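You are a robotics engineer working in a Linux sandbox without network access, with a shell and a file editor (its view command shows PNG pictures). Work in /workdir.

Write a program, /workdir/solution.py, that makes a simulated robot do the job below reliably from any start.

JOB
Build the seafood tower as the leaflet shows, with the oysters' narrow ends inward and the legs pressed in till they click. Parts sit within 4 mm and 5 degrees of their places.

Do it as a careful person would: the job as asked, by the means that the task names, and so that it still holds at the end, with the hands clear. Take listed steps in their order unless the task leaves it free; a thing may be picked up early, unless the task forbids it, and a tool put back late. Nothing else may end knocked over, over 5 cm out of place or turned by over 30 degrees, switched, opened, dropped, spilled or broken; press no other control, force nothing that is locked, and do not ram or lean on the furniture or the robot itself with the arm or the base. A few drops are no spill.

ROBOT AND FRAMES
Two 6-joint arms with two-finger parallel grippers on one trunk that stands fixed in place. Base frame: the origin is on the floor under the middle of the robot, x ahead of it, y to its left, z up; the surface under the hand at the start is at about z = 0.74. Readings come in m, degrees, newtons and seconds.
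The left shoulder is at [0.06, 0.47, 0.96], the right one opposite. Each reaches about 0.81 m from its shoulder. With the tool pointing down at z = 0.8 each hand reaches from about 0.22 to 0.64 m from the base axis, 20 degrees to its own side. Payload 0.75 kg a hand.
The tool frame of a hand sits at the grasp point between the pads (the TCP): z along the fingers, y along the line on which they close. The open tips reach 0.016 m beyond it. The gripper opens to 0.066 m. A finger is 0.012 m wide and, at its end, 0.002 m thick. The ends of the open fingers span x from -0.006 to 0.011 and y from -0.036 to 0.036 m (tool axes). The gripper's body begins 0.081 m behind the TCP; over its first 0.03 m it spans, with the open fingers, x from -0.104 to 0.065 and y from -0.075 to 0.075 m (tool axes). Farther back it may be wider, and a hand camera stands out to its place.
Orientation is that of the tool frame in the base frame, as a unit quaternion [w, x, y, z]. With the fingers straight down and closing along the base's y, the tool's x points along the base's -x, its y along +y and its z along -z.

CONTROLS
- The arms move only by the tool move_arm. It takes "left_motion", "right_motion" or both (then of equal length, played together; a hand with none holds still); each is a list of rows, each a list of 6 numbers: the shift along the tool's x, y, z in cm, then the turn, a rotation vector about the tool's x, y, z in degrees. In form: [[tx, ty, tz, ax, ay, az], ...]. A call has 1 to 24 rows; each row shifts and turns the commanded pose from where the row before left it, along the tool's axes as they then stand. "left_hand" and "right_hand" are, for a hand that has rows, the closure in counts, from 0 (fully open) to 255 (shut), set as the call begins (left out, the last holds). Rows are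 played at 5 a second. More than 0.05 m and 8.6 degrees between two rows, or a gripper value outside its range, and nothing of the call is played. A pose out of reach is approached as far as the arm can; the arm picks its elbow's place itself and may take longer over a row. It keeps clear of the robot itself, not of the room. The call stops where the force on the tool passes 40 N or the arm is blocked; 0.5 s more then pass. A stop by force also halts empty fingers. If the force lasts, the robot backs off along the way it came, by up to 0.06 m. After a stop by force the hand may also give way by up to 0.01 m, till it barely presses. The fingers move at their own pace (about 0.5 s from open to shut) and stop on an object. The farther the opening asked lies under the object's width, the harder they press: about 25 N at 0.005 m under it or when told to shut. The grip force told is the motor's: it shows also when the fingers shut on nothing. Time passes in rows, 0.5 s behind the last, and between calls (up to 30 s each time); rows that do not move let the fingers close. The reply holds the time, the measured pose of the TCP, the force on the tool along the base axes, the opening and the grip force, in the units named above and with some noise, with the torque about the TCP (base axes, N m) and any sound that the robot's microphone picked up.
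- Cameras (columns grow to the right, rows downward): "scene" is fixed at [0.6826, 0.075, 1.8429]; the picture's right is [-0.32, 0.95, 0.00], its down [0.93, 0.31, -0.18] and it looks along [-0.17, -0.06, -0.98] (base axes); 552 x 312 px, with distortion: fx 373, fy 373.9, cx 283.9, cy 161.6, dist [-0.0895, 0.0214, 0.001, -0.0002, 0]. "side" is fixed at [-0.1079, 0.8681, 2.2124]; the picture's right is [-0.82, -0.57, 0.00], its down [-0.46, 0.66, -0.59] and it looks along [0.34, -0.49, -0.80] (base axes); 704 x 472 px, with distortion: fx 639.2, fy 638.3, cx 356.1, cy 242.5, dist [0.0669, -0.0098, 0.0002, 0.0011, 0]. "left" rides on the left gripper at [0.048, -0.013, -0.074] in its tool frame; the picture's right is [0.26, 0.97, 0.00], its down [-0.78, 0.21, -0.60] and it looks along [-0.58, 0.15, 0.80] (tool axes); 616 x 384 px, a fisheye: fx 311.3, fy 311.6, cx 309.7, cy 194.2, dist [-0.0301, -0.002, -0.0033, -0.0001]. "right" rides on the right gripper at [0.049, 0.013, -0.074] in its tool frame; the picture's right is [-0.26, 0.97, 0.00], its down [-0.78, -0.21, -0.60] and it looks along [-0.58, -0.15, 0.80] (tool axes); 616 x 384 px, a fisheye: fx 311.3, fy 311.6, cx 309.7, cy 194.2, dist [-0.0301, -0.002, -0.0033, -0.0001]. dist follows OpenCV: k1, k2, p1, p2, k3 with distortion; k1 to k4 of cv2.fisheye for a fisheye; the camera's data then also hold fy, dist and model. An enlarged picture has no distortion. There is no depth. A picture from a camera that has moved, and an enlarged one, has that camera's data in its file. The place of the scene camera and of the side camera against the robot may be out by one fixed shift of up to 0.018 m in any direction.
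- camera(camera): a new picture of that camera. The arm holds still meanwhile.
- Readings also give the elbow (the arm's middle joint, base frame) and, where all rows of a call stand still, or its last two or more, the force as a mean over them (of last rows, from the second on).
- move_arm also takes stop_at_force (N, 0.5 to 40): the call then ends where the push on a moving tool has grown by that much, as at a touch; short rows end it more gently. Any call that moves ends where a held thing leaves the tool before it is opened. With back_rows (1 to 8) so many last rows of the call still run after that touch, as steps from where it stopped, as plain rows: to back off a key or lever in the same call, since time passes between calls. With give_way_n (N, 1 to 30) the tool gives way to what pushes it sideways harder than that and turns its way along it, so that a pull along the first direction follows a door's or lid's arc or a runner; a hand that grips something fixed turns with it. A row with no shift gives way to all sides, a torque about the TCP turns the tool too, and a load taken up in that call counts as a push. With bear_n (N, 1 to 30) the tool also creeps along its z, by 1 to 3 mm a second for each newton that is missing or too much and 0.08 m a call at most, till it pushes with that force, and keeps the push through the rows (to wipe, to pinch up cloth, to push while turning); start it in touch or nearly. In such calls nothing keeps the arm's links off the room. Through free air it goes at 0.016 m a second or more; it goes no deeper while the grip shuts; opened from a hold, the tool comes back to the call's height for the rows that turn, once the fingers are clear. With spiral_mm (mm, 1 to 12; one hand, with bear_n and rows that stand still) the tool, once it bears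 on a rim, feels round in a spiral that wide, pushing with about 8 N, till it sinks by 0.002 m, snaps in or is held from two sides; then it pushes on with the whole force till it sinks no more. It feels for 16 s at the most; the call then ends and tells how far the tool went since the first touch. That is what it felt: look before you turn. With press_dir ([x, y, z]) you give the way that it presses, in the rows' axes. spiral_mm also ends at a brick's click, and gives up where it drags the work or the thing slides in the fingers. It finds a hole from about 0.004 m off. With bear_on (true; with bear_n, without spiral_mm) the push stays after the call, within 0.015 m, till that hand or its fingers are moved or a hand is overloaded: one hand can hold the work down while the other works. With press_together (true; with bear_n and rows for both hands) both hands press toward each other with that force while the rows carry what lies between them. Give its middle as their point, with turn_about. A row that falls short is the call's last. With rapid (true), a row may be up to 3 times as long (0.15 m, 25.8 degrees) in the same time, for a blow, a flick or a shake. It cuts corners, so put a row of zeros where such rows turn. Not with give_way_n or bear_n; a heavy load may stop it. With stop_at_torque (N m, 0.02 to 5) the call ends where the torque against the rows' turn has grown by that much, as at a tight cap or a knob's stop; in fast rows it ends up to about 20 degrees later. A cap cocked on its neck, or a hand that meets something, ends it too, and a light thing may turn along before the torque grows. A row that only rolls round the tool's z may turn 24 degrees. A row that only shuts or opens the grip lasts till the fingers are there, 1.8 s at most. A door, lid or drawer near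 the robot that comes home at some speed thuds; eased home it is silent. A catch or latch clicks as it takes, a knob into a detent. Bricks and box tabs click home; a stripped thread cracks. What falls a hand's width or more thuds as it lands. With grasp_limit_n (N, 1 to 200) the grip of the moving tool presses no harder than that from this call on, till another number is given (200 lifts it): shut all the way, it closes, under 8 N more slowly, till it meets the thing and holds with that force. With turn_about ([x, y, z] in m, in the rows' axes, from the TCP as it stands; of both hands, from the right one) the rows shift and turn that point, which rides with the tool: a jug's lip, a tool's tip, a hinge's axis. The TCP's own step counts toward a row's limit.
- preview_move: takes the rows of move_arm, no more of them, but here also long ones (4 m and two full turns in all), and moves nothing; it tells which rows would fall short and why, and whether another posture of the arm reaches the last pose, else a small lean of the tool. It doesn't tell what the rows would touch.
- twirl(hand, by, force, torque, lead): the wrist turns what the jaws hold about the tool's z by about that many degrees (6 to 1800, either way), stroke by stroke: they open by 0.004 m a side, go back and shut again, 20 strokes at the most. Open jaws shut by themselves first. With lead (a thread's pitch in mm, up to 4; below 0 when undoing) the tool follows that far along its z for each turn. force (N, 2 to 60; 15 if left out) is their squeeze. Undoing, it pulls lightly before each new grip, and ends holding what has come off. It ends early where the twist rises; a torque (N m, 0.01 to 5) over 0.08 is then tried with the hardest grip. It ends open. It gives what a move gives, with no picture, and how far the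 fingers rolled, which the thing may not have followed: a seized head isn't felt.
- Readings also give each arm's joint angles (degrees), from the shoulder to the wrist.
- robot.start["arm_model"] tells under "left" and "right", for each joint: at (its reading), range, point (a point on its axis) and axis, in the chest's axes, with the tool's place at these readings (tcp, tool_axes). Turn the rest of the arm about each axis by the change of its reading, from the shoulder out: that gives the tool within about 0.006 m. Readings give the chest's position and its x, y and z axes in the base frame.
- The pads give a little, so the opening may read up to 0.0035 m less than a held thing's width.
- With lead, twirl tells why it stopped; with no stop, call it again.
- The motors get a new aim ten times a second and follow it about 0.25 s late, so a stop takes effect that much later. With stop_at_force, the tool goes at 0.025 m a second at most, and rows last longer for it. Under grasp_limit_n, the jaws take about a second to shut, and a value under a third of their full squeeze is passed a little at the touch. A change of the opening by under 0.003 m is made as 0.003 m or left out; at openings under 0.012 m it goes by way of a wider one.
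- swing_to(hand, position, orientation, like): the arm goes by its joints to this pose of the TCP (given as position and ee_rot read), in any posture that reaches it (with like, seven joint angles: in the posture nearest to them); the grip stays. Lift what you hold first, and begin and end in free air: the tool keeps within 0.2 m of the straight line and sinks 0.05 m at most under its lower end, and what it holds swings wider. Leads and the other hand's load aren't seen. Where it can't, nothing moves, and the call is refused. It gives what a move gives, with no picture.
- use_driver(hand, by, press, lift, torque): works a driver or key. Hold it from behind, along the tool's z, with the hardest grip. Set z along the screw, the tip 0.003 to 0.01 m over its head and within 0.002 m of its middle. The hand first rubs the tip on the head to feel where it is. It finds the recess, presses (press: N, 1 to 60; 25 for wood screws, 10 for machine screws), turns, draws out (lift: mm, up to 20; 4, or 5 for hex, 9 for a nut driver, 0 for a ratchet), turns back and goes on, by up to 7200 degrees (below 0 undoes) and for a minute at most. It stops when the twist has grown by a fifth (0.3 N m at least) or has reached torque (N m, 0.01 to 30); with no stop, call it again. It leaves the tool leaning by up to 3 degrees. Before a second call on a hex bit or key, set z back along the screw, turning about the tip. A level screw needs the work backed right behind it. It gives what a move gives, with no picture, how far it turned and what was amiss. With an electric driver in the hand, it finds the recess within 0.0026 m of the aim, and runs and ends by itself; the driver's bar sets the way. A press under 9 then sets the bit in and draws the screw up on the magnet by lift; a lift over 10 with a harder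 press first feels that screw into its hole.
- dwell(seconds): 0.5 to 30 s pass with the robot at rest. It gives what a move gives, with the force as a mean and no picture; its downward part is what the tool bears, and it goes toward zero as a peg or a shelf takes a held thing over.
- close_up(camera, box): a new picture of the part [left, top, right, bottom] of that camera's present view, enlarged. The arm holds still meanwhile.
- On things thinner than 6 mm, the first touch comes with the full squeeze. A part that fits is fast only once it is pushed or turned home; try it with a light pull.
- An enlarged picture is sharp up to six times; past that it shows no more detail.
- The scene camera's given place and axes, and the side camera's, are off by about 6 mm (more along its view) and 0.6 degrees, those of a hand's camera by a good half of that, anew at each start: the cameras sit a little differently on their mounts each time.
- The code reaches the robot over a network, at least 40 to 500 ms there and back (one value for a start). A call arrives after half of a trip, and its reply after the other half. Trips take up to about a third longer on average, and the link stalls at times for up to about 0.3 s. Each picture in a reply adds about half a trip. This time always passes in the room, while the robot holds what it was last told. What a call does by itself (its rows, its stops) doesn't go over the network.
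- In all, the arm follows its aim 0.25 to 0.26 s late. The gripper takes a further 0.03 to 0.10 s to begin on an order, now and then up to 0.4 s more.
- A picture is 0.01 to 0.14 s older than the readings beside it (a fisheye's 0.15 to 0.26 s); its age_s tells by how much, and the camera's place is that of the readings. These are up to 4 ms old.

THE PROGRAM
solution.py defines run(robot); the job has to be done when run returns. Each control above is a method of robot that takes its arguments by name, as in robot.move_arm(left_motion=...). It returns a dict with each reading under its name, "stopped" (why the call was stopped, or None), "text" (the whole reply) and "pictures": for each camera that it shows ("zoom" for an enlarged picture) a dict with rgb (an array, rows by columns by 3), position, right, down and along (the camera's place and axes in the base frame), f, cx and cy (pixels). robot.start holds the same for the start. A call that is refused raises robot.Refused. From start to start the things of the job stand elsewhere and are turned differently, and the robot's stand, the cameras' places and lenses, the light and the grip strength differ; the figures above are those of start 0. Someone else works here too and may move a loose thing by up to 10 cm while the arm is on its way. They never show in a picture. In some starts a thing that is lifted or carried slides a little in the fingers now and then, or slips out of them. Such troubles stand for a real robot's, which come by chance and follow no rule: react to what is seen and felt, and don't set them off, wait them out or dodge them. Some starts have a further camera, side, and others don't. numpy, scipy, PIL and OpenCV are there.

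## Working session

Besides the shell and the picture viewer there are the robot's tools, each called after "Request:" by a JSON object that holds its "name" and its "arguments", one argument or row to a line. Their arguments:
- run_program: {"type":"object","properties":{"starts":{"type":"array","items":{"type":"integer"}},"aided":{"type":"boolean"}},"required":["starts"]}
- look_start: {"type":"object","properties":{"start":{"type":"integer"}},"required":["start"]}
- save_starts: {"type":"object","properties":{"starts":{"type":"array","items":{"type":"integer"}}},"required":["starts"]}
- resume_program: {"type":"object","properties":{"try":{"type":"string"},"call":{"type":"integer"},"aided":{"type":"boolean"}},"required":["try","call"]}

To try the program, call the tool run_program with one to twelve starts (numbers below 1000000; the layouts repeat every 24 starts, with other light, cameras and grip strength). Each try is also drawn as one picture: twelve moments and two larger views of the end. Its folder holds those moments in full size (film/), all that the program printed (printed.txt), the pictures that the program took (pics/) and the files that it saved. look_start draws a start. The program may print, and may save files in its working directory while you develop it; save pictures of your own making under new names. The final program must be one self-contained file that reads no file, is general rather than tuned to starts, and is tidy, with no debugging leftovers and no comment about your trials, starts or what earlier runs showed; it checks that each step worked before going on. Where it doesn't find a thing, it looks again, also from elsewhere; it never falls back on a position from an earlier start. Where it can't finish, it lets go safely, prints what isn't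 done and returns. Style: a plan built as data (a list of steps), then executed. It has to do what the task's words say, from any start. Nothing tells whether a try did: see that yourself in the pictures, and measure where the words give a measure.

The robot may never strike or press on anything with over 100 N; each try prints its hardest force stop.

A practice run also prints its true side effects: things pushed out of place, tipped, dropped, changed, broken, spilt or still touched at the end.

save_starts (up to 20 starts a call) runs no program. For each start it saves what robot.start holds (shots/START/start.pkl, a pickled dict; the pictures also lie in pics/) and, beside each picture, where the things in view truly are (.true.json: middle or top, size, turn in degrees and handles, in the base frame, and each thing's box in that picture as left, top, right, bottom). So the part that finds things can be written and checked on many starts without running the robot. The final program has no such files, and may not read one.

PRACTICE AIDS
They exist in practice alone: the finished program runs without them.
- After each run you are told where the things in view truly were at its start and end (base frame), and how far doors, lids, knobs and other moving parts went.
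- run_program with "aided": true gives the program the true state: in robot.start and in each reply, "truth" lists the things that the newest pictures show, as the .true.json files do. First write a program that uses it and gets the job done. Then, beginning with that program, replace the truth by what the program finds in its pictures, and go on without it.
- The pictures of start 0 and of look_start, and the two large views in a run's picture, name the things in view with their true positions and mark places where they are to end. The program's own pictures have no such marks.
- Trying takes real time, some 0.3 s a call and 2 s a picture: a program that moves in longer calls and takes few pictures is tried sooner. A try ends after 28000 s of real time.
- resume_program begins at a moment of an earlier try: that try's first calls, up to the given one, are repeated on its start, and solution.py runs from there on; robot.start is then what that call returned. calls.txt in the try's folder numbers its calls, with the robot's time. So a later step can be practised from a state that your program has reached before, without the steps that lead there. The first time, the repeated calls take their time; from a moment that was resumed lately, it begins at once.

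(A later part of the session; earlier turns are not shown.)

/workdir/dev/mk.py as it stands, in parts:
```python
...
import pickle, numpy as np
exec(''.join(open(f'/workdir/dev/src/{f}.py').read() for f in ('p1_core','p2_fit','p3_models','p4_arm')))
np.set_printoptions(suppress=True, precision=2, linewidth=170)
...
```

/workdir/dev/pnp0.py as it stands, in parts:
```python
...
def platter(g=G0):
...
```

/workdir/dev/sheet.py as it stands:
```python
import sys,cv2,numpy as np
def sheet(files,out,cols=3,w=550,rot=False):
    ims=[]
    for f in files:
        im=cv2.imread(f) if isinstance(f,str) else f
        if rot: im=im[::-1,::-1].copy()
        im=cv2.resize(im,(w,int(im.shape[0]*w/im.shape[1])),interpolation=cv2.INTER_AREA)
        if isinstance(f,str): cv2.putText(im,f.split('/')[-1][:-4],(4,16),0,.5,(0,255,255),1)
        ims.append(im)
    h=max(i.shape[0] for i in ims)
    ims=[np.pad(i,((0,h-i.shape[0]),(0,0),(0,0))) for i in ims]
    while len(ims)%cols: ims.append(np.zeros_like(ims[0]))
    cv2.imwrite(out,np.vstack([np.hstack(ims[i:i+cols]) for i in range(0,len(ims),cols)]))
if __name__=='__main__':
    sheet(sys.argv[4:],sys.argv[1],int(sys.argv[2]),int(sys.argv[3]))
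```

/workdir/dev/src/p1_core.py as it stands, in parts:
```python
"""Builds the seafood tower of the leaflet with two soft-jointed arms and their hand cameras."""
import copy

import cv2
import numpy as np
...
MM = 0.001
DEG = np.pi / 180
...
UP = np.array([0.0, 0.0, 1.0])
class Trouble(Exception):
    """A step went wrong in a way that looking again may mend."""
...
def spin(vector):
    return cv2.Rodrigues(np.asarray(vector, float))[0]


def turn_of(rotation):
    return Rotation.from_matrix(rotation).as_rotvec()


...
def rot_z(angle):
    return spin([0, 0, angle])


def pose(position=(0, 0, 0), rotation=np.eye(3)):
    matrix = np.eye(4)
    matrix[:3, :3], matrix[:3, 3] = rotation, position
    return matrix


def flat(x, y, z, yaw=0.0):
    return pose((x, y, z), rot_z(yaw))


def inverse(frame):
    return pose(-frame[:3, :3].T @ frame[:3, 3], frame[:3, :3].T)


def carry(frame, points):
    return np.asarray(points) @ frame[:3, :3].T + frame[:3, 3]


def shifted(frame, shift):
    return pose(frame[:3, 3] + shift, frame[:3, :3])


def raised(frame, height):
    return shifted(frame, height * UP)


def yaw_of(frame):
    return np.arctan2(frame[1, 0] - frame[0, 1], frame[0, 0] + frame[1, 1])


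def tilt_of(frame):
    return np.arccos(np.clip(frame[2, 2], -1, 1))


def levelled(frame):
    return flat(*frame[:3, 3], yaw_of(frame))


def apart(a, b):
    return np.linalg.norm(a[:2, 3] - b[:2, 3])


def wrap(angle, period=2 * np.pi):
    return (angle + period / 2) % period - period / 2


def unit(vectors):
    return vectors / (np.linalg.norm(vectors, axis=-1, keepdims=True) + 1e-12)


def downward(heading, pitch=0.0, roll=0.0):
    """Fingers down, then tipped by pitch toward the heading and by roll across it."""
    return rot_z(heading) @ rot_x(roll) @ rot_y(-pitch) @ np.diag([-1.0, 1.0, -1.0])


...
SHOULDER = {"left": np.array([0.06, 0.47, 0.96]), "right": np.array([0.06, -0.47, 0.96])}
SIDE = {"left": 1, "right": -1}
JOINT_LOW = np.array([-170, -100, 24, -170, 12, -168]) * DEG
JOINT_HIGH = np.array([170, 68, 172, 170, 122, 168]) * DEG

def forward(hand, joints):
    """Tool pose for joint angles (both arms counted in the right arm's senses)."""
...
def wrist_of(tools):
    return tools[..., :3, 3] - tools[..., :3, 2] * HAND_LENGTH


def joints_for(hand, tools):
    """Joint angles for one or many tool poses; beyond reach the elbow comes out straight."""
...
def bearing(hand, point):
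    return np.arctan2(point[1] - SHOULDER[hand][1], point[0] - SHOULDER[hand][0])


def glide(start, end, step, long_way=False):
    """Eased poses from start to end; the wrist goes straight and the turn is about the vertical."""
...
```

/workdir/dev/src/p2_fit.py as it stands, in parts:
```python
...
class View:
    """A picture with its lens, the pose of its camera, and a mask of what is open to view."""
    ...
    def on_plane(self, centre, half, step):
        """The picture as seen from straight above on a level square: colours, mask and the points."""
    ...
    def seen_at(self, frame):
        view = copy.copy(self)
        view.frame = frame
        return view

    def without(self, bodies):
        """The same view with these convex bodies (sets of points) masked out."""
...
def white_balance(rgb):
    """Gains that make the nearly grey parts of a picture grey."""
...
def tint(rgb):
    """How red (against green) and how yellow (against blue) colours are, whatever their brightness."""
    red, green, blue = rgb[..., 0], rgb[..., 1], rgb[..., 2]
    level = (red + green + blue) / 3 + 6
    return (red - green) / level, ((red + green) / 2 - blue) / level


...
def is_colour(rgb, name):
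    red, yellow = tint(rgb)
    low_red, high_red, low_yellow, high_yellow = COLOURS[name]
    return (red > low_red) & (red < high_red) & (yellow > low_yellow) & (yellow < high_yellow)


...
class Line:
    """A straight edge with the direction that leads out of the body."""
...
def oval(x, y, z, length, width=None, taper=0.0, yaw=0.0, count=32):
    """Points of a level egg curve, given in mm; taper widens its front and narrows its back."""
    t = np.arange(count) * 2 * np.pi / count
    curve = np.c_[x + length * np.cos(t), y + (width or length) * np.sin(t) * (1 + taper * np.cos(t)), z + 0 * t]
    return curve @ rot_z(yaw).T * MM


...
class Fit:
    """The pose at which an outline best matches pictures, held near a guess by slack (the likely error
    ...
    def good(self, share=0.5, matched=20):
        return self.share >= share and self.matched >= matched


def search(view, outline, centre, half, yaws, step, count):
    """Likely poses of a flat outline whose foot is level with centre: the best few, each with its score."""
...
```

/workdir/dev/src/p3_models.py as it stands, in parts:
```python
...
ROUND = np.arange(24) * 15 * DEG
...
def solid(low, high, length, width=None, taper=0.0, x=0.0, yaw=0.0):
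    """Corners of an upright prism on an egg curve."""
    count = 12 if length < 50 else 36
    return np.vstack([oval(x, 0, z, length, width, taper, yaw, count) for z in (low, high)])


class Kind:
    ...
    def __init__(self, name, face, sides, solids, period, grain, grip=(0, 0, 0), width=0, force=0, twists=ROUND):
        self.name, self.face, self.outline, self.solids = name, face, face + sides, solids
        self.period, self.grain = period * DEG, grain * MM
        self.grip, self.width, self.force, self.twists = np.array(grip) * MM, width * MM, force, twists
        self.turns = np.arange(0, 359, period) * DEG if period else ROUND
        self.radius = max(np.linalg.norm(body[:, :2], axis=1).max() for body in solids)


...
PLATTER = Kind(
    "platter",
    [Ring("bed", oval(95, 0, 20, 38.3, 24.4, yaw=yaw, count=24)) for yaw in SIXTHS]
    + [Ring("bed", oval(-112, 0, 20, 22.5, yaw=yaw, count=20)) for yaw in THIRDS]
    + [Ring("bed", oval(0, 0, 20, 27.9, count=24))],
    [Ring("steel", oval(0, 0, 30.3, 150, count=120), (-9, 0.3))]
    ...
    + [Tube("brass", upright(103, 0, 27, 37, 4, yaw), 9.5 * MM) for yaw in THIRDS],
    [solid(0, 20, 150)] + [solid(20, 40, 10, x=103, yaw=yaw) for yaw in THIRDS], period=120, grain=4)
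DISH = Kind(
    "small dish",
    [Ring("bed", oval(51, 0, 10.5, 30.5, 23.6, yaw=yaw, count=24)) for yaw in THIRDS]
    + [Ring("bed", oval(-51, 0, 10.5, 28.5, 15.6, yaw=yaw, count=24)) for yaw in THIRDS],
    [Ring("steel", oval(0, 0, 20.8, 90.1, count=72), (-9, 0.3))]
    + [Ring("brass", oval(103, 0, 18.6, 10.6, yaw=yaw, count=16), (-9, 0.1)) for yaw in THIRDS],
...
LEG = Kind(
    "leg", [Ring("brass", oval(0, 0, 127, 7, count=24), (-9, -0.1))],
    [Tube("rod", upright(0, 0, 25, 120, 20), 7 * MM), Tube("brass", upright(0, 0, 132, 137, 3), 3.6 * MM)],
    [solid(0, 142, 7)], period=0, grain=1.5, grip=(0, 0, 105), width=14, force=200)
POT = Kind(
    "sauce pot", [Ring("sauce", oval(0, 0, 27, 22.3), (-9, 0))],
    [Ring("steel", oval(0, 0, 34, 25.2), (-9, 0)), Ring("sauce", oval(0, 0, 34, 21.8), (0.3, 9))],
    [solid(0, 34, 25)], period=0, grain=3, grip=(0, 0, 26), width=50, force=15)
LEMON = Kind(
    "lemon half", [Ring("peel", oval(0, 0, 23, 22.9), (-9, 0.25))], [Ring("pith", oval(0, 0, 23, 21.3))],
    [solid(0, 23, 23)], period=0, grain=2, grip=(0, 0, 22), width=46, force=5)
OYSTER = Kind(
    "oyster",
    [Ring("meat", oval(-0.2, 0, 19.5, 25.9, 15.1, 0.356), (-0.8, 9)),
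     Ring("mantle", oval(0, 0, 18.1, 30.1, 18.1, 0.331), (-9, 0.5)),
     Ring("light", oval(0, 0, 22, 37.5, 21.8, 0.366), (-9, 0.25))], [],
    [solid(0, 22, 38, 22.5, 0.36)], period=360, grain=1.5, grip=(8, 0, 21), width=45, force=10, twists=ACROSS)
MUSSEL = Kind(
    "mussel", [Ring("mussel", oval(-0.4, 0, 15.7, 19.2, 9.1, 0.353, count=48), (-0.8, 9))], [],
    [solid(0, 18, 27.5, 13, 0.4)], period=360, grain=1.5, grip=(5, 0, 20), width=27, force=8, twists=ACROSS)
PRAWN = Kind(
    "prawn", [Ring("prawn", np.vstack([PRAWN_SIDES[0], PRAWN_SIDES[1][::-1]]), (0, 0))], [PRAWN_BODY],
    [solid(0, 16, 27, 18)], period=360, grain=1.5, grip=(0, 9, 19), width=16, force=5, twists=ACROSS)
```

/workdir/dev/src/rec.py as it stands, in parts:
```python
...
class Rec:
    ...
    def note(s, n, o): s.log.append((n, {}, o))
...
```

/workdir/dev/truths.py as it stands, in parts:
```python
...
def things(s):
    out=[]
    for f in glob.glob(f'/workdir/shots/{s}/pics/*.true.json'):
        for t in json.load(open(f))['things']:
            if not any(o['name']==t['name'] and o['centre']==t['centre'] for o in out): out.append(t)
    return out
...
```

```bash
cd /workdir/dev; cat > src/p4_arm.py <<'E'


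# ---------------------------------------------------------------- arms

OPENING = 0.066
# Friction keeps a joint's reading off its command: by the first row going down, by the second going up.
FRICTION_LAG = np.array([[0.2, 1.0, 0.2, 0.1, 0.25, 0.25], [-0.2, -0.35, -0.4, -0.1, -0.05, -0.25]]) * DEG
LEVERS = np.array([0.55, 0.55, 0.35, 0.2, 0.2, 0.04])
FINGER = np.array([(-3.5, -0.5, 17), (9.5, -0.5, 17), (-3.5, 2.5, 17), (9.5, 2.5, 17),
                   (-24, -0.5, -52), (30, -0.5, -52), (-24, 25, -52), (30, 25, -52)]) * MM


def fingers(gap, corners=FINGER):
    return [(corners + [0, gap / 2, 0]) * [1, side, 1] for side in (1, -1)]


def finger_outline(gap):
    edges = [((3.9, 0, 15.8), (-0.4, 0, 15.8), (0, 0, 1), 6), ((-2.1, 0, 13.8), (-8, 0, -24.2), (-1, 0, 0), 14),
             ((9.1, 0.8, 13.7), (15.65, 10.25, -14.2), (0.7, 0.7, 0), 14)]
    return [Line("dark", *(np.array([start, end]) * MM + [0, gap / 2, 0]) * [1, side, 1],
                 np.multiply(out, [1, side, 1]), count) for start, end, out, count in edges for side in (1, -1)]


class Arm:
    """One arm, moved in true poses: it undoes the errors of its readings and its joints' friction."""

    def __init__(self, robot, hand):
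        self.robot, self.hand = robot, hand
        self.offsets, self.shift = np.zeros(6), np.zeros(3)
        self.lag = FRICTION_LAG.mean(0)
        self.hear(robot.start)
        self.balance = white_balance(robot.start["pictures"][hand]["rgb"])
        self.told_mount = inverse(self.reading) @ View(robot.start["pictures"][hand], self.balance).frame
        self.mount = self.told_mount
        self.parked = False

    def hear(self, reply):
        w, x, y, z = reply[f"{self.hand}_ee_rot"]
        self.reading = pose(reply[f"{self.hand}_position"], Rotation.from_quat([x, y, z, w]).as_matrix())
        self.gap, self.text = reply[f"{self.hand}_finger_gap"], reply["text"]
        self.force = np.array(reply[f"{self.hand}_force"])

    @property
    def frame(self):
        return shifted(forward(self.hand, joints_for(self.hand, self.reading) + self.offsets), self.shift)

    def joints(self, tools):
        tools = np.array(tools)
        tools[..., :3, 3] -= self.shift
        return joints_for(self.hand, tools) - self.offsets

    def reaches(self, tools):
        joints = self.joints(tools)
        return ((joints > JOINT_LOW) & (joints < JOINT_HIGH)).all(-1)

    def within_reach(self, tool):
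        """The pose, drawn level toward the shoulder if it lies too far out."""
        wrist = wrist_of(tool) - self.shift - SHOULDER[self.hand]
        excess = np.hypot(*wrist[:2]) - np.sqrt(max(LONGEST_REACH ** 2 - wrist[2] ** 2, 0.01))
        return shifted(tool, -max(excess, 0) * unit(wrist * [1, 1, 0]))

    def route(self, *tools, step=0.04):
        """Poses from where the hand is through the given ones, turning the way that the wrist allows."""
        poses = [self.frame]
        for tool in tools:
            ways = [glide(poses[-1], tool, step, long_way) for long_way in (False, True)]
            poses += min(ways, key=lambda way: np.abs(np.diff(self.joints(poses[-1:] + way), axis=0)).sum())
        return poses[1:]

    def send(self, rows, **options):
        reply = self.robot.move_arm(**{f"{self.hand}_motion": np.array(rows, float).tolist()}, **options)
        self.hear(reply)
        self.parked = False
        return reply["stopped"]

    def follow(self, aims, lead=1.0, **options):
        """Goes through joint angles, leading each joint by its friction in the way that it turns."""
        now = joints_for(self.hand, self.reading)
        command, rows = forward(self.hand, now - self.lag), []
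        for aim in aims:
            going = np.abs(aim - now) > 0.02 * DEG
            edge = np.where(aim > now, FRICTION_LAG[1], FRICTION_LAG[0])
            now = np.where(going, aim, now)
            target = forward(self.hand, now - np.where(going, self.lag + lead * (edge - self.lag), self.lag))
            self.lag = np.where(going, edge, self.lag)
            step = inverse(command) @ target
            parts = int(max(np.linalg.norm(step[:3, 3]) / 0.049, np.linalg.norm(turn_of(step[:3, :3])) / 0.148)) + 1
            turn = turn_of(step[:3, :3]) / parts
            rows += [np.r_[spin(-turn * i) @ step[:3, 3] / parts * 100, turn / DEG] for i in range(parts)]
            command = target
        rows.append(np.zeros(6))
        for chunk in np.array_split(rows, (len(rows) + 23) // 24):
            stopped = self.send(chunk, **options)
            if stopped:
                raise Trouble(f"the {self.hand} arm stopped: {stopped}")

    def go(self, *tools, step=0.04, **options):
        self.follow(self.joints(self.route(*tools, step=step)), **options)

    def settle(self, tool, within=0.8 * MM, tries=5):
        """Creeps up on a pose till the readings agree with it. Gives the distance that is left."""
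        for _ in range(tries):
            now = joints_for(self.hand, self.reading)
            aim = self.joints(tool)
            aim[3:] = np.where(np.abs(aim - now)[3:] > 0.7 * DEG, aim[3:], now[3:])
            miss = np.linalg.norm(self.frame[:3, 3] - tool[:3, 3])
            if miss > 12 * MM or (miss < within and (aim[3:] == now[3:]).all()):
                break
            tip = forward(self.hand, aim + self.offsets)[:3, 3]
            slopes = np.stack([forward(self.hand, aim + self.offsets + 1e-5 * axis)[:3, 3] - tip
                               for axis in np.eye(6)[:3]], 1) / 1e-5
            aim[:3] += np.linalg.solve(slopes.T @ slopes + 2e-4 * np.eye(3), slopes.T @ (tool[:3, 3] - self.shift - tip))
            aim = np.where(np.abs(aim - now) * LEVERS > 0.35 * within, aim, now)
            self.follow([aim], lead=0.75)
            stuck = (joints_for(self.hand, self.reading) - now) * np.sign(aim - now) < 0.25 * np.abs(aim - now)
            self.lag += stuck * 0.12 * (FRICTION_LAG.mean(0) - self.lag) * 2
        return np.linalg.norm(self.frame[:3, 3] - tool[:3, 3])

    def grip(self, gap, force=200):
        self.send(np.zeros((1, 6)), grasp_limit_n=force, **self.closure(gap))

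    def closure(self, gap):
        return {f"{self.hand}_hand": int(np.clip(round(255 * (1 - gap / OPENING)), 0, 255))}

    def look(self):
        """A picture of the hand's camera, at its true place and without the fingers."""
        view = View(self.robot.camera(camera=self.hand)["pictures"][self.hand], self.balance)
        self.reading = view.frame @ inverse(self.told_mount)
        view.frame = self.frame @ self.mount
        view.number = self.robot.pictures  # dev
        return view.without([carry(self.frame, finger) for finger in fingers(self.gap)])

    def find_fingers(self, views):
        """Learns where the camera sits on the hand, from pictures of the open fingers."""
        views = [view.seen_at(self.told_mount) for view in views]
        for view in views:
            view.clear = np.ones_like(view.clear)
        fit = Fit(views, finger_outline(self.gap), np.eye(4), (4, 4, 4, 0.05, 0.05, 0.05), 9 * MM)
        note("fingers", self.hand, fit.frame[:3, 3] / MM, fit.share)  # dev
        if fit.good(0.35):
            self.mount = inverse(fit.frame) @ self.told_mount
        return fit.good(0.35)

    def calibrate(self, sightings, target):
        """Learns the readings' errors from (reading, pose of the target in the camera's frame) pairs."""
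        marks = oval(0, 0, 20, 100, count=4)
        likely = np.r_[np.array([2, 0.7, 0.7, 4, 4, 4]) * DEG, np.array([20, 20, 6]) * MM, [0.3 * DEG] * 3]
        joints = [joints_for(self.hand, reading) for reading, _ in sightings]

        def misses(x):
            mount = pose(rotation=spin(x[9:])) @ self.mount
            gaps = [carry(shifted(forward(self.hand, angles + x[:6]), x[6:9]) @ mount @ seen, marks) - carry(target, marks)
                    for angles, (_, seen) in zip(joints, sightings)]
            return np.r_[np.ravel(gaps) / (0.7 * MM), x / likely]

        result = least_squares(misses, np.zeros(12), x_scale=likely)
        self.offsets, self.shift = result.x[:6], result.x[6:9]
        note("calibration", self.hand, self.offsets / DEG, self.shift / MM, result.x[9:] / DEG, np.abs(result.fun[:-12]).reshape(-1, 12).max(1) * .7)  # dev
        return pose(rotation=spin(result.x[9:])) @ self.mount
E
cat > src/p5_room.py <<'E'


# ---------------------------------------------------------------- planning

TABLE = 0.74
CELL = 2 * MM
MAP_CORNER, MAP_SHAPE = np.array([-0.1, -0.95]), (950, 600)


def box_surface(low, high, spacing=14):
    lines = [np.linspace(a, b, int((b - a) / spacing) + 2) for a, b in zip(low, high)]
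    points = np.stack(np.meshgrid(*lines), -1).reshape(-1, 3)
    return points[((points == low) | (points == high)).any(1)] * MM


# The rail, the two cameras and the wrist, each with some room to spare.
HAND_BODY = np.vstack([box_surface((-27, -80, -112), (28, 80, -71)), box_surface((32, -28, -92), (67, 28, -59)),
                       box_surface((-118, -32, -150), (-58, 32, -92)), box_surface((-40, -40, -240), (40, 40, -112), 18)])
FINGER_SURFACE = np.array([(FINGER[a] * (1 - s) + FINGER[b] * s) * (1 - t) + (FINGER[a + 4] * (1 - s) + FINGER[b + 4] * s) * t
                           for a, b in ((0, 1), (2, 3)) for s in np.linspace(0, 1, 4)
                           for t in (0, 0.07, 0.15, 0.25, 0.37, 0.5, 0.65, 0.82, 1)]) - 1 * MM * UP


def hand_points(gap):
    return np.vstack([HAND_BODY, *fingers(gap, FINGER_SURFACE)])


def cells_of(points):
    return np.clip(((points[..., :2] - MAP_CORNER) / CELL).round().astype(np.int32), 0, np.array(MAP_SHAPE[::-1]) - 1)


def disc(radius):
    return cv2.getStructuringElement(cv2.MORPH_ELLIPSE, (2 * round(radius / CELL) + 1,) * 2)


class Room:
    """How high things stand on the table: as they are, and with room to spare round them."""

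    def __init__(self, groups):
        self.tight = np.full(MAP_SHAPE, TABLE, np.float32)
        for bodies in groups:
            heights = np.zeros(MAP_SHAPE, np.float32)
            for body in bodies:
                cv2.fillConvexPoly(heights, cv2.convexHull(cells_of(body)), body[:, 2].max())
            self.tight = np.maximum(self.tight, heights)
        self.roomy = cv2.dilate(self.tight, disc(4 * MM))
        self.wide = cv2.dilate(self.tight, disc(12 * MM))

    @staticmethod
    def clearance(heights, tools, points):
        """For each pose, how far its lowest point is above what stands under it."""
        placed = points @ np.swapaxes(tools[..., :3, :3], -1, -2) + tools[..., None, :3, 3]
        cells = cells_of(placed)
        return (placed[..., 2] - heights[cells[..., 1], cells[..., 0]]).min(-1)


def grasps_of(kind):
    """Tool poses in the frame of a part, and how awkward each is."""
    grasps, costs = [], []
    twists = [(twist, 0) for twist in kind.twists]
    if kind is MUSSEL:
        twists += [(twist + skew * DEG, 3 * abs(skew)) for twist in kind.twists for skew in (-30, -15, 15, 30)]
    for twist, cost in twists:
        for pitch in range(-45, 46, 5):
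            for roll in ((0, -4, 4, -8, 8, -12, 12) if len(kind.twists) == 2 else (0,)):
                rise = abs(np.sin(roll * DEG)) * kind.width / 3 + 0.016 * (np.cos(pitch * DEG) - 1) + 0.006 * abs(np.sin(pitch * DEG))
                rotation = downward(twist, pitch * DEG, roll * DEG)
                grasps.append(pose(kind.grip + rise * UP - 0.003 * rotation[:, 0], rotation))
                costs.append(cost + 0.02 * pitch ** 2 + 0.3 * abs(pitch) + 0.2 * roll ** 2 + 1.5 * abs(roll))
    return np.array(grasps), np.array(costs)


def awkwardness(arm, room, tools, gap):
    """What it costs to have the hand at these poses: infinite where it can't be."""
    costs = np.full(len(tools), np.inf)
    joints = arm.joints(tools)
    spare = np.minimum(joints - JOINT_LOW, JOINT_HIGH - joints) / DEG
    able = np.flatnonzero(spare.min(1) > 1.5)
    able = able[room.clearance(room.tight, tools[able], hand_points(gap)) > 0]
    costs[able] = (np.maximum(12 - spare[able].min(1), 0)
                   + 25 * (room.clearance(room.roomy, tools[able], hand_points(gap)) < 0)
                   + 6 * (room.clearance(room.wide, tools[able], hand_points(gap)) < 0))
    return costs


PICK_PLAY, RELEASE_PLAY = 15 * MM, 7 * MM
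HOP_COST = 70


def plan_hop(arms, room, kind, start, goals, rests):
    """The arm, grasp and pose to put a part down at, on its cheapest way from start to one of the goals.
    Where no one grasp serves at both ends, the way leads over resting places."""
    grasps, strain = grasps_of(kind)

    def costs_at(frame, play):
        gap = min(kind.width + play, OPENING)
        return np.concatenate([awkwardness(arm, room, frame @ grasps, gap) + strain / 2 for arm in arms])

    taking = costs_at(start, PICK_PLAY) + HOP_COST
    stops = list(goals)
    leaving = np.array([costs_at(goal, RELEASE_PLAY) for goal in goals])
    if (taking + leaving).min() > 2 * HOP_COST and rests:
        resting = np.array([costs_at(rest, PICK_PLAY) for rest in rests])
        ending = onward = leaving.min(0)
        for _ in range(2):
            via = resting + (resting + HOP_COST + onward).min(1, keepdims=True)
            onward = np.minimum(ending, via.min(0))
        stops, leaving = stops + list(rests), np.vstack([leaving, via])
    total = taking + leaving
    stop, choice = np.unravel_index(total.argmin(), total.shape)
    if np.isinf(total[stop, choice]):
        raise Trouble(f"no way to move the {kind.name}")
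    return arms[choice // len(grasps)], grasps[choice % len(grasps)], stops[stop], total[stop, choice]
E
python - <<'E'
p='/workdir/dev/src/p1_core.py'; s=open(p).read()
s=s.replace('''JOINT_LOW = np.array([-170, -100, 24, -170, 12, -168]) * DEG
JOINT_HIGH = np.array([170, 68, 172, 170, 122, 168]) * DEG''','''JOINT_LOW = np.array([-170, -100, 24, -170, 10, -170]) * DEG
JOINT_HIGH = np.array([170, 70, 152, 170, 124, 170]) * DEG
LONGEST_REACH = 0.599''')
open(p,'w').write(s)
p='/workdir/dev/src/p3_models.py'; s=open(p).read()
s=s.replace("[solid(0, 20, 150)] +","[solid(0, 30, 150), solid(0, 20, 141)] +").replace("grip=(0, 0, 22), width=46","grip=(0, 0, 27), width=46")
open(p,'w').write(s)
E
python - <<'E'
import pickle
S=pickle.load(open('/workdir/shots/0/start.pkl','rb'))
print([j['range'] for j in S['arm_model']['right']['joints']] if 'joints' in S['arm_model']['right'] else S['arm_model']['right']); print(S.keys())
import glob
L=pickle.load(open('/workdir/runs/008_start9/log.pkl','rb'))
for n,k,o in L:
    if isinstance(o,dict) and 'reach' in o.get('text',''): print(o['text'][-700:]); break
E
```

```text
{'at': [42.27, 13.94, 0.0, 81.62, 0.04, 85.72, 42.01], 'range': [[-175.0, 175.0], [-104.0, 70.0], [0.0, 0.0], [2.0, 178.0], [-175.0, 175.0], [-105.0, 126.0], [-175.0, 175.0]], 'point': [[0.06, -0.47, -0.0481], [0.06, -0.47, 0.0], [0.06, -0.47, 0.0], [0.1562, -0.3825, 0.2768], [0.3036, -0.2486, 0.2575], [0.3772, -0.1817, 0.2478], [0.3754, -0.1832, 0.143]], 'axis': [[0.0, 0.0, 1.0], [-0.6726, 0.74, 0.0], [0.0, 0.0, 0.0], [-0.6726, 0.74, 0.0], [0.7366, 0.6694, -0.0969], [-0.6725, 0.7401, 0.0006], [-0.0169, -0.0145, -0.9998]], 'slides': [False, False, False, False, False, False, False], 'tcp': [0.3739, -0.1846, 0.0481], 'tool_axes': [[-0.9999, -0.0034, 0.0162], [-0.0037, 0.9999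, -0.0144], [-0.0161, -0.0145, -0.9998]]}
dict_keys(['stopped', 'text', 't', 'left_position', 'left_ee_rot', 'left_force', 'left_moment', 'left_finger_gap', 'left_grip_force', 'left_joint angles', 'left_elbow', 'right_position', 'right_ee_rot', 'right_force', 'right_moment', 'right_finger_gap', 'right_grip_force', 'right_joint angles', 'right_elbow', 'chest position', 'chest axes', 'pictures', 'arm_model'])Traceback (most recent call last):
  File "<stdin>", line 5, in <module>
FileNotFoundError: [Errno 2] No such file or directory: '/workdir/runs/008_start9/log.pkl'
```

```bash
cd /workdir/dev; cat > src/p6_job.py <<'E'


# ---------------------------------------------------------------- the job

class Thing:
    """A part, with its pose on whatever carries it: another part, a hand, or (None) the table."""

    def __init__(self, kind, frame, carrier=None):
        self.kind, self.step = kind, None
        self.put(frame, carrier)

    def put(self, frame, carrier):
        self.carrier, self.local = carrier, inverse(carrier.frame) @ frame if carrier else frame

    @property
    def frame(self):
        return self.carrier.frame @ self.local if self.carrier else self.local

    def bodies(self):
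        return [carry(self.frame, body) for body in self.kind.solids]


# Likely errors of a pose: mm along and degrees about its axes.
ROUGH = (20, 20, 20, 5, 5, 5)
LYING = (6, 6, 2.5, 1, 1, 10)
STANDING = (3, 3, 2, 0.5, 0.5, 1)
HELD = (5, 2, 3, 3, 5, 5)
BED_HEIGHT = {PLATTER: 20 * MM, DISH: 10.5 * MM}
BED_RADIUS = {PLATTER: 141 * MM, DISH: 84 * MM}
TALLEST = 0.15
SWEEP = [(-0.08, 0.33, 0), (0.1, 0.33, 0), (0, 0.45, 60), (0.22, 0.3, -45), (-0.15, 0.22, -60), (0, 0.05, 0),
         (-0.15, 0.5, 45), (0.18, 0.5, 0), (0, 0.3, 120)]


class Job:
    def __init__(self, robot, plan):
        self.robot, self.plan = robot, plan
        self.arms = [Arm(robot, hand) for hand in ("right", "left")]
        self.things, self.platter, self.surveyed = [], None, False
        self.bare = np.zeros(MAP_SHAPE, bool)

    # ------------------------------------------------------------ what stands where

    def of_kind(self, kind):
        return [thing for thing in self.things if thing.kind is kind]

    def lacking(self):
        return [kind for kind in dict.fromkeys(step.kind for step in self.plan)
                if len(self.of_kind(kind)) < sum(step.kind is kind for step in self.plan)]

    def room(self, without=None):
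        """The room, with the leaflet leaning behind the platter; till the survey ends, all may be tall."""
        x, y = self.platter.frame[:2, 3]
        groups = [thing.bodies() for thing in self.things if thing is not without and thing.carrier not in self.arms]
        slab = np.array([(0, -1, 0), (2, -1, 0), (2, 0, 0), (0, 0, 0)])
        groups.append([slab + [x + 0.23 + 0.018 * i, y + 0.2, TABLE + 0.05 * (i + 1)] for i in range(6)])
        if not self.surveyed:
            groups.append([slab * 3 + [-1, 1, TABLE + TALLEST]])
        return Room(groups)

    def floors(self):
        """What a part may lie on, the highest first, with the height of each."""
        dishes = sorted(self.of_kind(DISH) + [self.platter], key=lambda dish: -dish.frame[2, 3])
        return ([(dish, dish.frame[2, 3] + BED_HEIGHT[dish.kind]) for dish in dishes if dish.carrier not in self.arms]
                + [(None, TABLE + 2 * MM)])

    def floor_under(self, frame):
        return next(floor for floor, height in self.floors() if floor is None or (
            apart(floor.frame, frame) < BED_RADIUS[floor.kind] and frame[2, 3] > height - 12 * MM))

    # ------------------------------------------------------------ looking

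    def measure(self, view, thing, slack, reach=6 * MM, guess=None):
        """Fits a thing to a view, leaving out what may stand in front of it."""
        guess = thing.frame if guess is None else guess
        level = guess[2, 3] + thing.kind.face[0].points[0, 2] + 10 * MM
        hidden = [body for other in self.things if other is not thing
                  for body in other.bodies() if body[:, 2].max() > level + 2 * MM]
        fit = Fit([view.without(hidden)], thing.kind.outline, guess, slack, reach)
        note_fit(view, hidden, thing.kind, guess, slack, reach, fit)  # dev
        return fit

    def find_platter(self, views):
        """The platter's pose in the view that shows it best, or None."""
        fits = [Fit([view], PLATTER.outline, guess, ROUGH, 12 * MM) for view in views
                for _, guess in search(view, PLATTER.face, np.array([0.45, 0, TABLE]), 0.45,
                                       np.arange(-60, 60, 4) * DEG, PLATTER.grain, 2)]
        best = max(fits, key=lambda fit: fit.matched * fit.share)
        return best.frame if best.good(0.4, 80) else None

    def spot(self, view, kind, centre, half):
        """Notes the loose things of a kind that show round centre. Gives those that it saw."""
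        seen = []
        for floor, height in self.floors()[-1:] if kind is DISH else self.floors():
            middle = np.array([*(centre if floor is None else floor.frame[:3, 3])[:2], height])
            if np.abs(middle - centre)[:2].max() > half + 0.15:
                continue
            yaws = np.arange(-kind.period / 2, kind.period / 2, 6 * DEG) if kind.period else [0.0]
            for score, guess in search(view, kind.face, middle, half if floor is None else 0.15, yaws, kind.grain, 12):
                if score < 0.25 or (kind is not DISH and self.floor_under(guess) is not floor):
                    continue
                fit = Fit([view], kind.outline, guess, (6, 6, 4, 2, 2, 10), 2.5 * kind.grain + 2 * MM)
                note_fit(view, [], kind, guess, (6, 6, 4, 2, 2, 10), 2.5 * kind.grain + 2 * MM, fit, score)  # dev
                if not fit.good(0.6, 0.3 * kind.points) or tilt_of(fit.frame) > 12 * DEG:
                    continue
                frame = flat(*fit.frame[:2, 3], np.clip(fit.frame[2, 3], height - 3 * MM, height + 3 * MM), yaw_of(fit.frame))
                known = [thing for thing in self.of_kind(kind) if apart(thing.frame, frame) < 22 * MM]
                thing = known[0] if known else Thing(kind, frame)
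                if not known:
                    self.things.append(thing)
                if thing.step is None and thing not in seen:
                    thing.put(frame, floor)
                    seen.append(thing)
        return seen

    def note_bare_table(self, view):
        """Marks where the table round the platter shows its own colour."""
        image, clear, points = view.on_plane(self.platter.frame[:3, 3], 0.32, CELL)
        blue = clear & is_colour(image, "counter")
        if blue.sum() > 500:
            red, yellow = tint(image)
            blue &= np.hypot(red - np.median(red[blue]), yellow - np.median(yellow[blue])) < 0.15
            cells = cells_of(points[blue])
            self.bare[cells[:, 1], cells[:, 0]] = True

    def look_at(self, arm, point, distance, spin=0, lean=0):
        """Looks at a point from the free pose that comes nearest to the given spin and lean of the hand."""
        aim = unit(np.array([-0.4, 0.1 * SIDE[arm.hand], 0.9]))
        heading, room = bearing(arm.hand, point), self.room()
        options = [(s, t) for s in range(-165, 166, 15) for t in range(-30, 51, 5)]
        options.sort(key=lambda option: abs(option[0] - spin) + 2.5 * abs(option[1] - lean))
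        for extra in (0, 0.05, 0.1, 0.2):
            for s, t in options:
                rotation = downward(heading, t * DEG) @ rot_z(s * DEG)
                tool = pose(point - rotation @ (aim * (distance + extra) + arm.mount[:3, 3]), rotation)
                if arm.reaches(tool) and room.clearance(room.wide, tool, hand_points(OPENING)) > 15 * MM:
                    self.travel(arm, tool)
                    return arm.look()
        raise Trouble("no place to look from")

    def calibrate(self, arm):
        """Learns an arm's errors from pictures of the platter out of different postures."""
        centre = self.platter.frame[:3, 3]
        toward = (SHOULDER[arm.hand] - centre) * [1, 1, 0]
        point = centre + unit(toward) * max(np.linalg.norm(toward) - 0.58, 0.02)
        views, sightings = [], []
        for spin, lean, distance in [(0, 0, 0.32), (-80, 0, 0.26), (-15, 30, 0.3), (80, 0, 0.26), (20, -20, 0.26),
                                     (-45, 10, 0.3), (45, 10, 0.3), (0, 10, 0.36)]:
            view = self.look_at(arm, point, distance, spin, lean)
            fit = Fit([view], PLATTER.outline, self.platter.frame, ROUGH, 10 * MM)
            if not fit.good(0.7, 100):
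                guess = self.find_platter([view])
                if guess is None or abs(wrap(yaw_of(guess) - yaw_of(self.platter.frame), PLATTER.period)) > 15 * DEG:
                    continue
                guess = guess @ flat(0, 0, 0, PLATTER.period * round(wrap(yaw_of(self.platter.frame) - yaw_of(guess)) / PLATTER.period))
                fit = Fit([view], PLATTER.outline, guess, ROUGH, 4 * MM)
            note_fit(view, [], PLATTER, self.platter.frame, ROUGH, 10 * MM, fit)  # dev
            if fit.good(0.55, 100):
                views.append(view)
                sightings.append((arm.reading, inverse(view.frame) @ fit.frame))
                self.note_bare_table(view.seen_at(self.platter.frame @ inverse(sightings[-1][1])))
                arm.calibrate(sightings, self.platter.frame)
                if len(views) >= 5 and arm.find_fingers(views):
                    arm.mount = arm.calibrate(sightings, self.platter.frame)
                    return
        raise Trouble(f"the {arm.hand} hand's camera does not show the platter well")

    def survey(self, arms, kinds):
        """Looks over the table till all parts of these kinds are found."""
        for x, y, spin in SWEEP:
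            for arm in arms:
                wanted = [kind for kind in self.lacking() if kind in kinds]
                if not wanted:
                    return
                point = self.platter.frame[:3, 3] + [x, y * SIDE[arm.hand], 0]
                view = self.look_at(arm, point, 0.3, spin * SIDE[arm.hand])
                for kind in wanted:
                    self.spot(view, kind, point, 0.25)

    def get_ready(self):
        pictures = self.robot.start["pictures"]
        frame = self.find_platter([View(picture, white_balance(picture["rgb"])) for picture in pictures.values()])
        if frame is None:
            raise Trouble("the platter is not to be seen")
        self.platter = Thing(PLATTER, flat(*frame[:2, 3], TABLE, yaw_of(frame)))
        self.things.append(self.platter)
        for arm in self.arms:
            self.calibrate(arm)
        self.survey(self.arms[::-1], self.lacking())
        self.surveyed = True

    # ------------------------------------------------------------ moving

    def travel(self, arm, tool, load=None):
        """Takes a hand up, across and down to a pose, as low as is safe. The other hand gets out of the way."""
        for other in self.arms:
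            if other is not arm and not other.parked:
                self.park(other)
        self.cross(arm, tool, load)

    def park(self, arm):
        self.cross(arm, pose((0.33, 0.44 * SIDE[arm.hand], 0.99), downward(0)))
        arm.parked = True

    def cross(self, arm, tool, load=None):
        room, start = self.room(load), arm.frame
        points = hand_points(arm.gap)
        if load:
            points = np.vstack([points] + [carry(load.local, body) for body in load.kind.solids])
        for height in np.arange(min(start[2, 3], tool[2, 3]), 1.15, 0.015):
            over = [arm.within_reach(raised(end, max(height - end[2, 3], 0))) for end in (start, tool)]
            across = np.array([over[0]] + arm.route(*over, start=over[0], step=0.015))
            if arm.reaches(across[1:]).all() and room.clearance(room.wide, across, points).min() > 8 * MM:
                corners = [over[0]] * bool(height > start[2, 3]) + [over[1]] * bool(height > tool[2, 3])
                arm.go(*corners, tool)
                return
        raise Trouble(f"no free way for the {arm.hand} hand")

    def rests(self, room, thing):
        """Free places where a thing can wait for another grasp: those that suit both arms best."""
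        centre, spots = self.platter.frame[:3, 3], []
        footprint = np.vstack([oval(0, 0, 0, (thing.kind.radius / MM + 3) * share, count=24) for share in (0.2, 0.6, 1)])
        bare = cv2.morphologyEx(self.bare.astype(np.uint8), cv2.MORPH_CLOSE, disc(4 * MM))
        for x in np.arange(-0.24, 0.24, 0.01):
            for y in np.arange(-0.24, 0.3, 0.01):
                on_platter = np.hypot(x, y) < BED_RADIUS[PLATTER]
                spot = centre + [x, y, BED_HEIGHT[PLATTER] * on_platter]
                columns, rows = cells_of(footprint + spot).T
                if room.tight[rows, columns].max() < spot[2] + MM and (on_platter or bare[rows, columns].all()):
                    spots.append(spot)
        spots.sort(key=lambda spot: max(np.linalg.norm(spot - shoulder) for shoulder in SHOULDER.values()))
        chosen = [thing.frame[:3, 3]]
        for spot in spots:
            if len(chosen) < 7 and all(np.linalg.norm(spot - other) > 0.025 for other in chosen):
                chosen.append(spot)
        return [pose(spot, rot_z(yaw)) for spot in chosen for yaw in (ROUND if thing.kind.period else ROUND[::4])]

    # ------------------------------------------------------------ skills

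    def recheck(self, arm, view, thing):
        """Finds a thing anew in a view from near by. One that is not there is forgotten."""
        fit = self.measure(view, thing, LYING, 8 * MM)
        if fit.good(0.55):
            thing.put(fit.frame, thing.carrier)
            return
        self.lose(arm, thing, view)

    def lose(self, arm, thing, view=None):
        """Forgets a thing and looks for it round the place where it was."""
        point = thing.frame[:3, 3] * [1, 1, 0] + TABLE * UP
        self.things.remove(thing)
        if view:
            self.spot(view, thing.kind, point, 0.15)
        for spin in (0, 75, -75):
            if thing.kind in self.lacking():
                self.spot(self.look_at(arm, point, 0.27, spin), thing.kind, point, 0.2)
        raise Trouble(f"the {thing.kind.name} was not where it had been")

    def pick(self, arm, thing, grasp):
        kind = thing.kind
        tool = levelled(thing.frame) @ grasp
        self.travel(arm, arm.within_reach(shifted(tool, -0.055 * tool[:3, 2])))
        arm.grip(min(kind.width + PICK_PLAY, OPENING))
        expected = thing.frame
        self.recheck(arm, arm.look(), thing)
        if apart(thing.frame, expected) > 12 * MM or abs(wrap(yaw_of(thing.frame) - yaw_of(expected))) > 8 * DEG:
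            raise Trouble(f"the {kind.name} has moved")
        tool = levelled(thing.frame) @ grasp
        near = shifted(tool, -0.024 * tool[:3, 2])
        arm.go(arm.within_reach(near))
        arm.settle(arm.within_reach(near), within=2 * MM, tries=2)
        arm.go(tool)
        miss = arm.settle(tool, within=1.3 * MM, tries=3)
        note("pick", kind.name, miss / MM)  # dev
        if miss > 5 * MM:
            self.back_off(arm)
            raise Trouble(f"the fingers did not get round the {kind.name}")
        arm.grip(0, kind.force)
        note("gap", arm.gap / MM)  # dev
        if not 0.5 * kind.width < arm.gap < kind.width + 20 * MM:
            arm.grip(min(kind.width + PICK_PLAY, OPENING))
            self.back_off(arm)
            raise Trouble(f"the fingers missed the {kind.name}")
        thing.put(thing.frame, arm)
        arm.go(arm.within_reach(raised(arm.frame, 0.025)), step=0.015)
        self.feel(arm.look(), thing)

    def feel(self, view, thing):
        """Learns how a thing sits in the hand."""
        fit = self.measure(view, thing, HELD)
        if not fit.good(0.4, 15):
            raise Trouble(f"the {thing.kind.name} does not show in the hand")
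        note("held", (inverse(thing.frame) @ fit.frame)[:3, 3] / MM, turn_of((inverse(thing.frame) @ fit.frame)[:3, :3]) / DEG)  # dev
        thing.put(fit.frame, thing.carrier)

    def sight(self, view, base):
        """Where the platter or the dish is for the hand that took this view."""
        fit = self.measure(view, base, STANDING, 5 * MM)
        if not fit.good(0.4, 30):
            raise Trouble(f"the {base.kind.name} does not show where it should")
        return fit.frame

    def back_off(self, arm):
        tool = arm.frame
        arm.go(arm.within_reach(shifted(tool, -0.03 * tool[:3, 2])), arm.within_reach(shifted(tool, -0.055 * tool[:3, 2])))

    def set_down(self, arm, thing, target):
        base = self.floor_under(target)
        self.travel(arm, arm.within_reach(raised(target @ inverse(thing.local), 0.022)), thing)
        view = arm.look()
        self.feel(view, thing)
        if base:
            target = self.sight(view, base) @ inverse(base.frame) @ target
        tool = target @ inverse(thing.local)
        arm.go(raised(tool, 3 * MM))
        miss = arm.settle(raised(tool, 3 * MM))
        arm.go(raised(tool, -0.5 * MM))
        note("place", miss / MM, (arm.frame - tool)[:3, 3] / MM)  # dev
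        thing.put(levelled(thing.frame), base)
        arm.grip(arm.gap + RELEASE_PLAY + 2 * MM)
        self.back_off(arm)

    def misplacement(self, arm, thing, base, place):
        """How far a thing is from its place, in mm and degrees, by a new look."""
        view = arm.look()
        seen = self.sight(view, base)
        self.recheck(arm, view, thing)
        thing.put(base.frame @ inverse(seen) @ thing.frame, base)
        error = inverse(place) @ thing.local
        turn = abs(wrap(yaw_of(error), thing.kind.period)) if thing.kind.period else 0
        note("result", error[:3, 3] / MM, turn_of(error[:3, :3]) / DEG)  # dev
        return np.linalg.norm(error[:2, 3]) / MM, turn / DEG

    def choose(self, step):
        """A thing for this step: one that is already on the way, else the nearest."""
        if not any(thing.step is None for thing in self.of_kind(step.kind)):
            self.survey(self.arms, [step.kind])
        free = [thing for thing in self.of_kind(step.kind) if thing.step is None]
        if not free:
            raise Trouble(f"no {step.kind.name} is to be found")
        return min(free, key=lambda thing: apart(thing.frame, self.platter.frame))

    def attempt(self, step, tolerance):
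        """Takes a thing one hop toward its place. Tells whether it then sits there."""
        thing, base = self.choose(step), self.of_kind(step.base)[0]
        room = self.room(thing)
        goals = [base.frame @ step.place @ flat(0, 0, 0, turn) for turn in thing.kind.turns]
        arm, grasp, stops, onward = plan_hop(self.arms, room, thing.kind, levelled(thing.frame), goals, self.rests(room, thing))
        self.pick(arm, thing, grasp)
        costs = onward + awkwardness(arm, room, stops @ inverse(thing.local), arm.gap + RELEASE_PLAY)
        choice = costs.argmin()
        note("hop", arm.hand, choice < len(goals), costs[choice], stops[choice][:3, 3])  # dev
        self.set_down(arm, thing, stops[choice])
        if choice >= len(goals):
            return False
        distance, turn = self.misplacement(arm, thing, base, step.place)
        if distance < 4 * tolerance and turn < 5 * tolerance:
            thing.step = step
        return thing.step is step

    def carry_out(self, step):
        for tries in range(10):
            try:
                if self.attempt(step, min(0.65 + 0.05 * tries, 0.9)):
                    return True
            except Trouble as trouble:
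                print(f"{step.kind.name}: {trouble}")
                self.recover()
        return False

    def recover(self):
        for thing in list(self.things):
            if thing.carrier in self.arms:
                raise RuntimeError("held")


# ---------------------------------------------------------------- the plan

Step = namedtuple("Step", "kind base place", defaults=[None])


def ring_of(kind, base, x, y, z, yaws):
    return [Step(kind, base, flat(0, 0, 0, yaw * DEG) @ flat(x * MM, y * MM, z * MM)) for yaw in yaws]


PLAN = (ring_of(POT, PLATTER, 0, 0, 20, [0])
        + ring_of(OYSTER, PLATTER, 95, 0, 20, [330, 270, 30, 210, 90, 150])
        + ring_of(LEMON, PLATTER, 112, 0, 20, [60, 300, 180])
        + ring_of(LEG, PLATTER, 103, 0, 20, [0, 120, 240])
        + ring_of(DISH, PLATTER, 0, 0, 130, [0])
        + ring_of(PRAWN, DISH, 53.2, 1.5, 10.5, [0, 240, 120])
        + ring_of(MUSSEL, DISH, 51, 0, 10.5, [300, 60, 180]))
E
python - <<'E'
p='/workdir/dev/src/p1_core.py'; s=open(p).read()
s=s.replace("import copy\n","import copy\nfrom collections import namedtuple\n"); open(p,'w').write(s)
p='/workdir/dev/src/p3_models.py'; s=open(p).read()
s=s.replace("        self.radius =","        self.points = sum(len(piece.points) for piece in self.outline)\n        self.radius ="); open(p,'w').write(s)
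p='/workdir/dev/src/p4_arm.py'; s=open(p).read()
s=s.replace("def route(self, *tools, step=0.04):","def route(self, *tools, start=None, step=0.04):").replace("poses = [self.frame]","poses = [self.frame if start is None else start]"); open(p,'w').write(s)
p='/workdir/dev/src/p5_room.py'; s=open(p).read()
s=s[:s.index("def plan_hop")]+'''def plan_hop(arms, room, kind, start, goals, rests):
    """The arm and grasp that begin a part's cheapest way from start to one of the goals. Where no one grasp
    serves at both ends, the way leads over resting places. Also gives the poses at which the part may be
    put down (the goals first), and the cost of going on from each."""
    grasps, strain = grasps_of(kind)

    def costs_at(frames, play):
        gap = min(kind.width + play, OPENING)
        return np.array([np.concatenate([awkwardness(arm, room, frame @ grasps, gap) + strain / 2 for arm in arms])
                         for frame in frames])

    taking = costs_at([start], PICK_PLAY)[0]
    ending = onward = costs_at(goals, RELEASE_PLAY).min(0)
    if (taking + ending).min() < HOP_COST:
        rests, further = [start], [10 * HOP_COST]
    else:
        resting = costs_at(rests, PICK_PLAY)
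        for _ in range(2):
            further = HOP_COST + (resting + onward).min(1)
            onward = np.minimum(ending, (resting + further[:, None]).min(0))
    choice = (taking + onward).argmin()
    if np.isinf(taking[choice] + onward[choice]):
        raise Trouble(f"there is no way to move the {kind.name}")
    note("plan", kind.name, arms[choice // len(grasps)].hand, strain[choice % len(grasps)], taking[choice], onward[choice])  # dev
    return (arms[choice // len(grasps)], grasps[choice % len(grasps)], np.array(goals + rests),
            np.r_[np.zeros(len(goals)), further])
'''
open(p,'w').write(s)
E
cat > src/rec.py <<'E'


import pickle, traceback, time, base64, zlib
np.set_printoptions(suppress=True, precision=2, linewidth=200)
LOG = []
NOTES = []
def fmt(a):
    return ' '.join(f'{x:.2f}' if isinstance(x, (float, np.floating)) else str(x) for x in a)
def note(*a):
    NOTES.append(f'{CUR.calls if CUR else 0} {fmt(a)}')
def note_fit(view, hidden, kind, guess, slack, reach, fit, score=None):
    if CUR is None: return
    LOG.append(('fit', dict(n=getattr(view, 'number', None), frame=view.frame, hidden=hidden, kind=kind.name, guess=guess, slack=slack, reach=reach, out=fit.frame, share=fit.share, matched=fit.matched, score=score, clear=zlib.compress(view.clear.astype(np.uint8).tobytes(), 1)), None))
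    if score is None: note('  fit', kind.name, f'{fit.share:.2f}', fit.matched, (inverse(guess) @ fit.frame)[:3, 3] / MM, turn_of((inverse(guess) @ fit.frame)[:3, :3]) / DEG)
CUR = None
class Rec:
    def __init__(s, r):
        global CUR
        CUR = s; s.r = r; s.start = r.start; s.calls = 0; s.pictures = 0; s.Refused = r.Refused
        LOG.append(('start', {}, s.strip(r.start)))
    def strip(s, o):
        o = dict(o); o['pictures'] = {c: {k: v for k, v in p.items() if k != 'rgb'} for c, p in o.get('pictures', {}).items()}; return o
    def __getattr__(s, n):
        f = getattr(s.r, n)
        def g(**k):
            s.calls += 1; s.pictures = s.calls
            o = f(**k); LOG.append((n, k, s.strip(o)))
            extra = [l for l in o['text'].split('\n') if not (l.startswith(('t:', 'left_', 'right_', 'chest', 'taken', 'truth')) or 'joints allow' in l)]
            if extra and n != 'preview_move': note('  >>', ' | '.join(extra)[:300])
            return o
        return g
def dump(job, name):
    r = job.robot; job.robot = None
    for a in job.arms: a.robot = None
    kinds = {id(k): n for n, k in globals().items() if isinstance(k, Kind)}
    idx = lambda c: None if c is None else ('arm', job.arms.index(c)) if c in job.arms else ('thing', job.things.index(c))
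    st = dict(arms=[dict(a.__dict__) for a in job.arms], bare=np.packbits(job.bare), things=[(kinds[id(t.kind)], t.local, idx(t.carrier), None if t.step is None else [i for i, s in enumerate(job.plan) if s is t.step][0]) for t in job.things], call=r.calls)
    LOG.append(('state', name, st)); note('STATE', name); job.robot = r
    for a in job.arms: a.robot = r
def restore(robot, st):
    job = Job.__new__(Job); job.robot, job.plan, job.surveyed = robot, PLAN, True
    job.arms = [Arm.__new__(Arm) for _ in st['arms']]
    for a, d in zip(job.arms, st['arms']): a.__dict__.update(d); a.robot = robot
    job.bare = np.unpackbits(st['bare'])[:MAP_SHAPE[0] * MAP_SHAPE[1]].reshape(MAP_SHAPE).astype(bool)
    job.things = [Thing(globals()[k], l) for k, l, c, s in st['things']]
    for t, (k, l, c, s) in zip(job.things, st['things']):
        t.carrier = None if c is None else job.arms[c[1]] if c[0] == 'arm' else job.things[c[1]]
        t.step = None if s is None else PLAN[s]
    job.platter = job.things[0]
    if robot: robot.calls = st['call']
    return job
def run(robot):
    robot = Rec(robot); t0 = time.time(); c0 = time.process_time()
    try: main(robot)
    except Exception: print(traceback.format_exc()[-900:])
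    finally:
        note('END real', time.time() - t0, 'cpu', time.process_time() - c0)
        pickle.dump(LOG, open('log.pkl', 'wb')); open('notes.txt', 'w').write('\n'.join(NOTES) + '\n')
E
cat > src/x_a.py <<'E'

def main(robot):
    job = Job(robot, PLAN)
    job.get_ready()
    for t in job.things: note('thing', t.kind.name, t.frame[:3, 3] * 1000, yaw_of(t.frame) / DEG)
    dump(job, 'ready')
    for i, step in enumerate(PLAN[:3]):
        job.carry_out(step); dump(job, i)
E
cat > build.sh <<'E'
#!/bin/bash
# usage: build.sh x_name [run_dir state_name]
cd /workdir/dev/src
cat p1_core.py p2_fit.py p3_models.py p4_arm.py p5_room.py p6_job.py rec.py > /workdir/solution.py
if [ -n "$2" ]; then python - "$2" "$3" >> /workdir/solution.py <<'P'
import sys,pickle,base64,zlib
st=[o for n,k,o in pickle.load(open(f'/workdir/runs/{sys.argv[1]}/log.pkl','rb')) if n=='state' and str(k)==sys.argv[2]][0]
print(f"STATE = pickle.loads(zlib.decompress(base64.b64decode({base64.b64encode(zlib.compress(pickle.dumps(st)))!r})))")
print('resume at call',st['call'],file=sys.stderr)
P
fi
cat $1.py >> /workdir/solution.py
python -c "exec(open('/workdir/solution.py').read())"
E
chmod +x build.sh; ./build.sh x_a; sed -i "s/('p1_core','p2_fit','p3_models','p4_arm')/('p1_core','p2_fit','p3_models','p4_arm','p5_room','p6_job','rec')/" mk.py
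```

```text
(no output)
```

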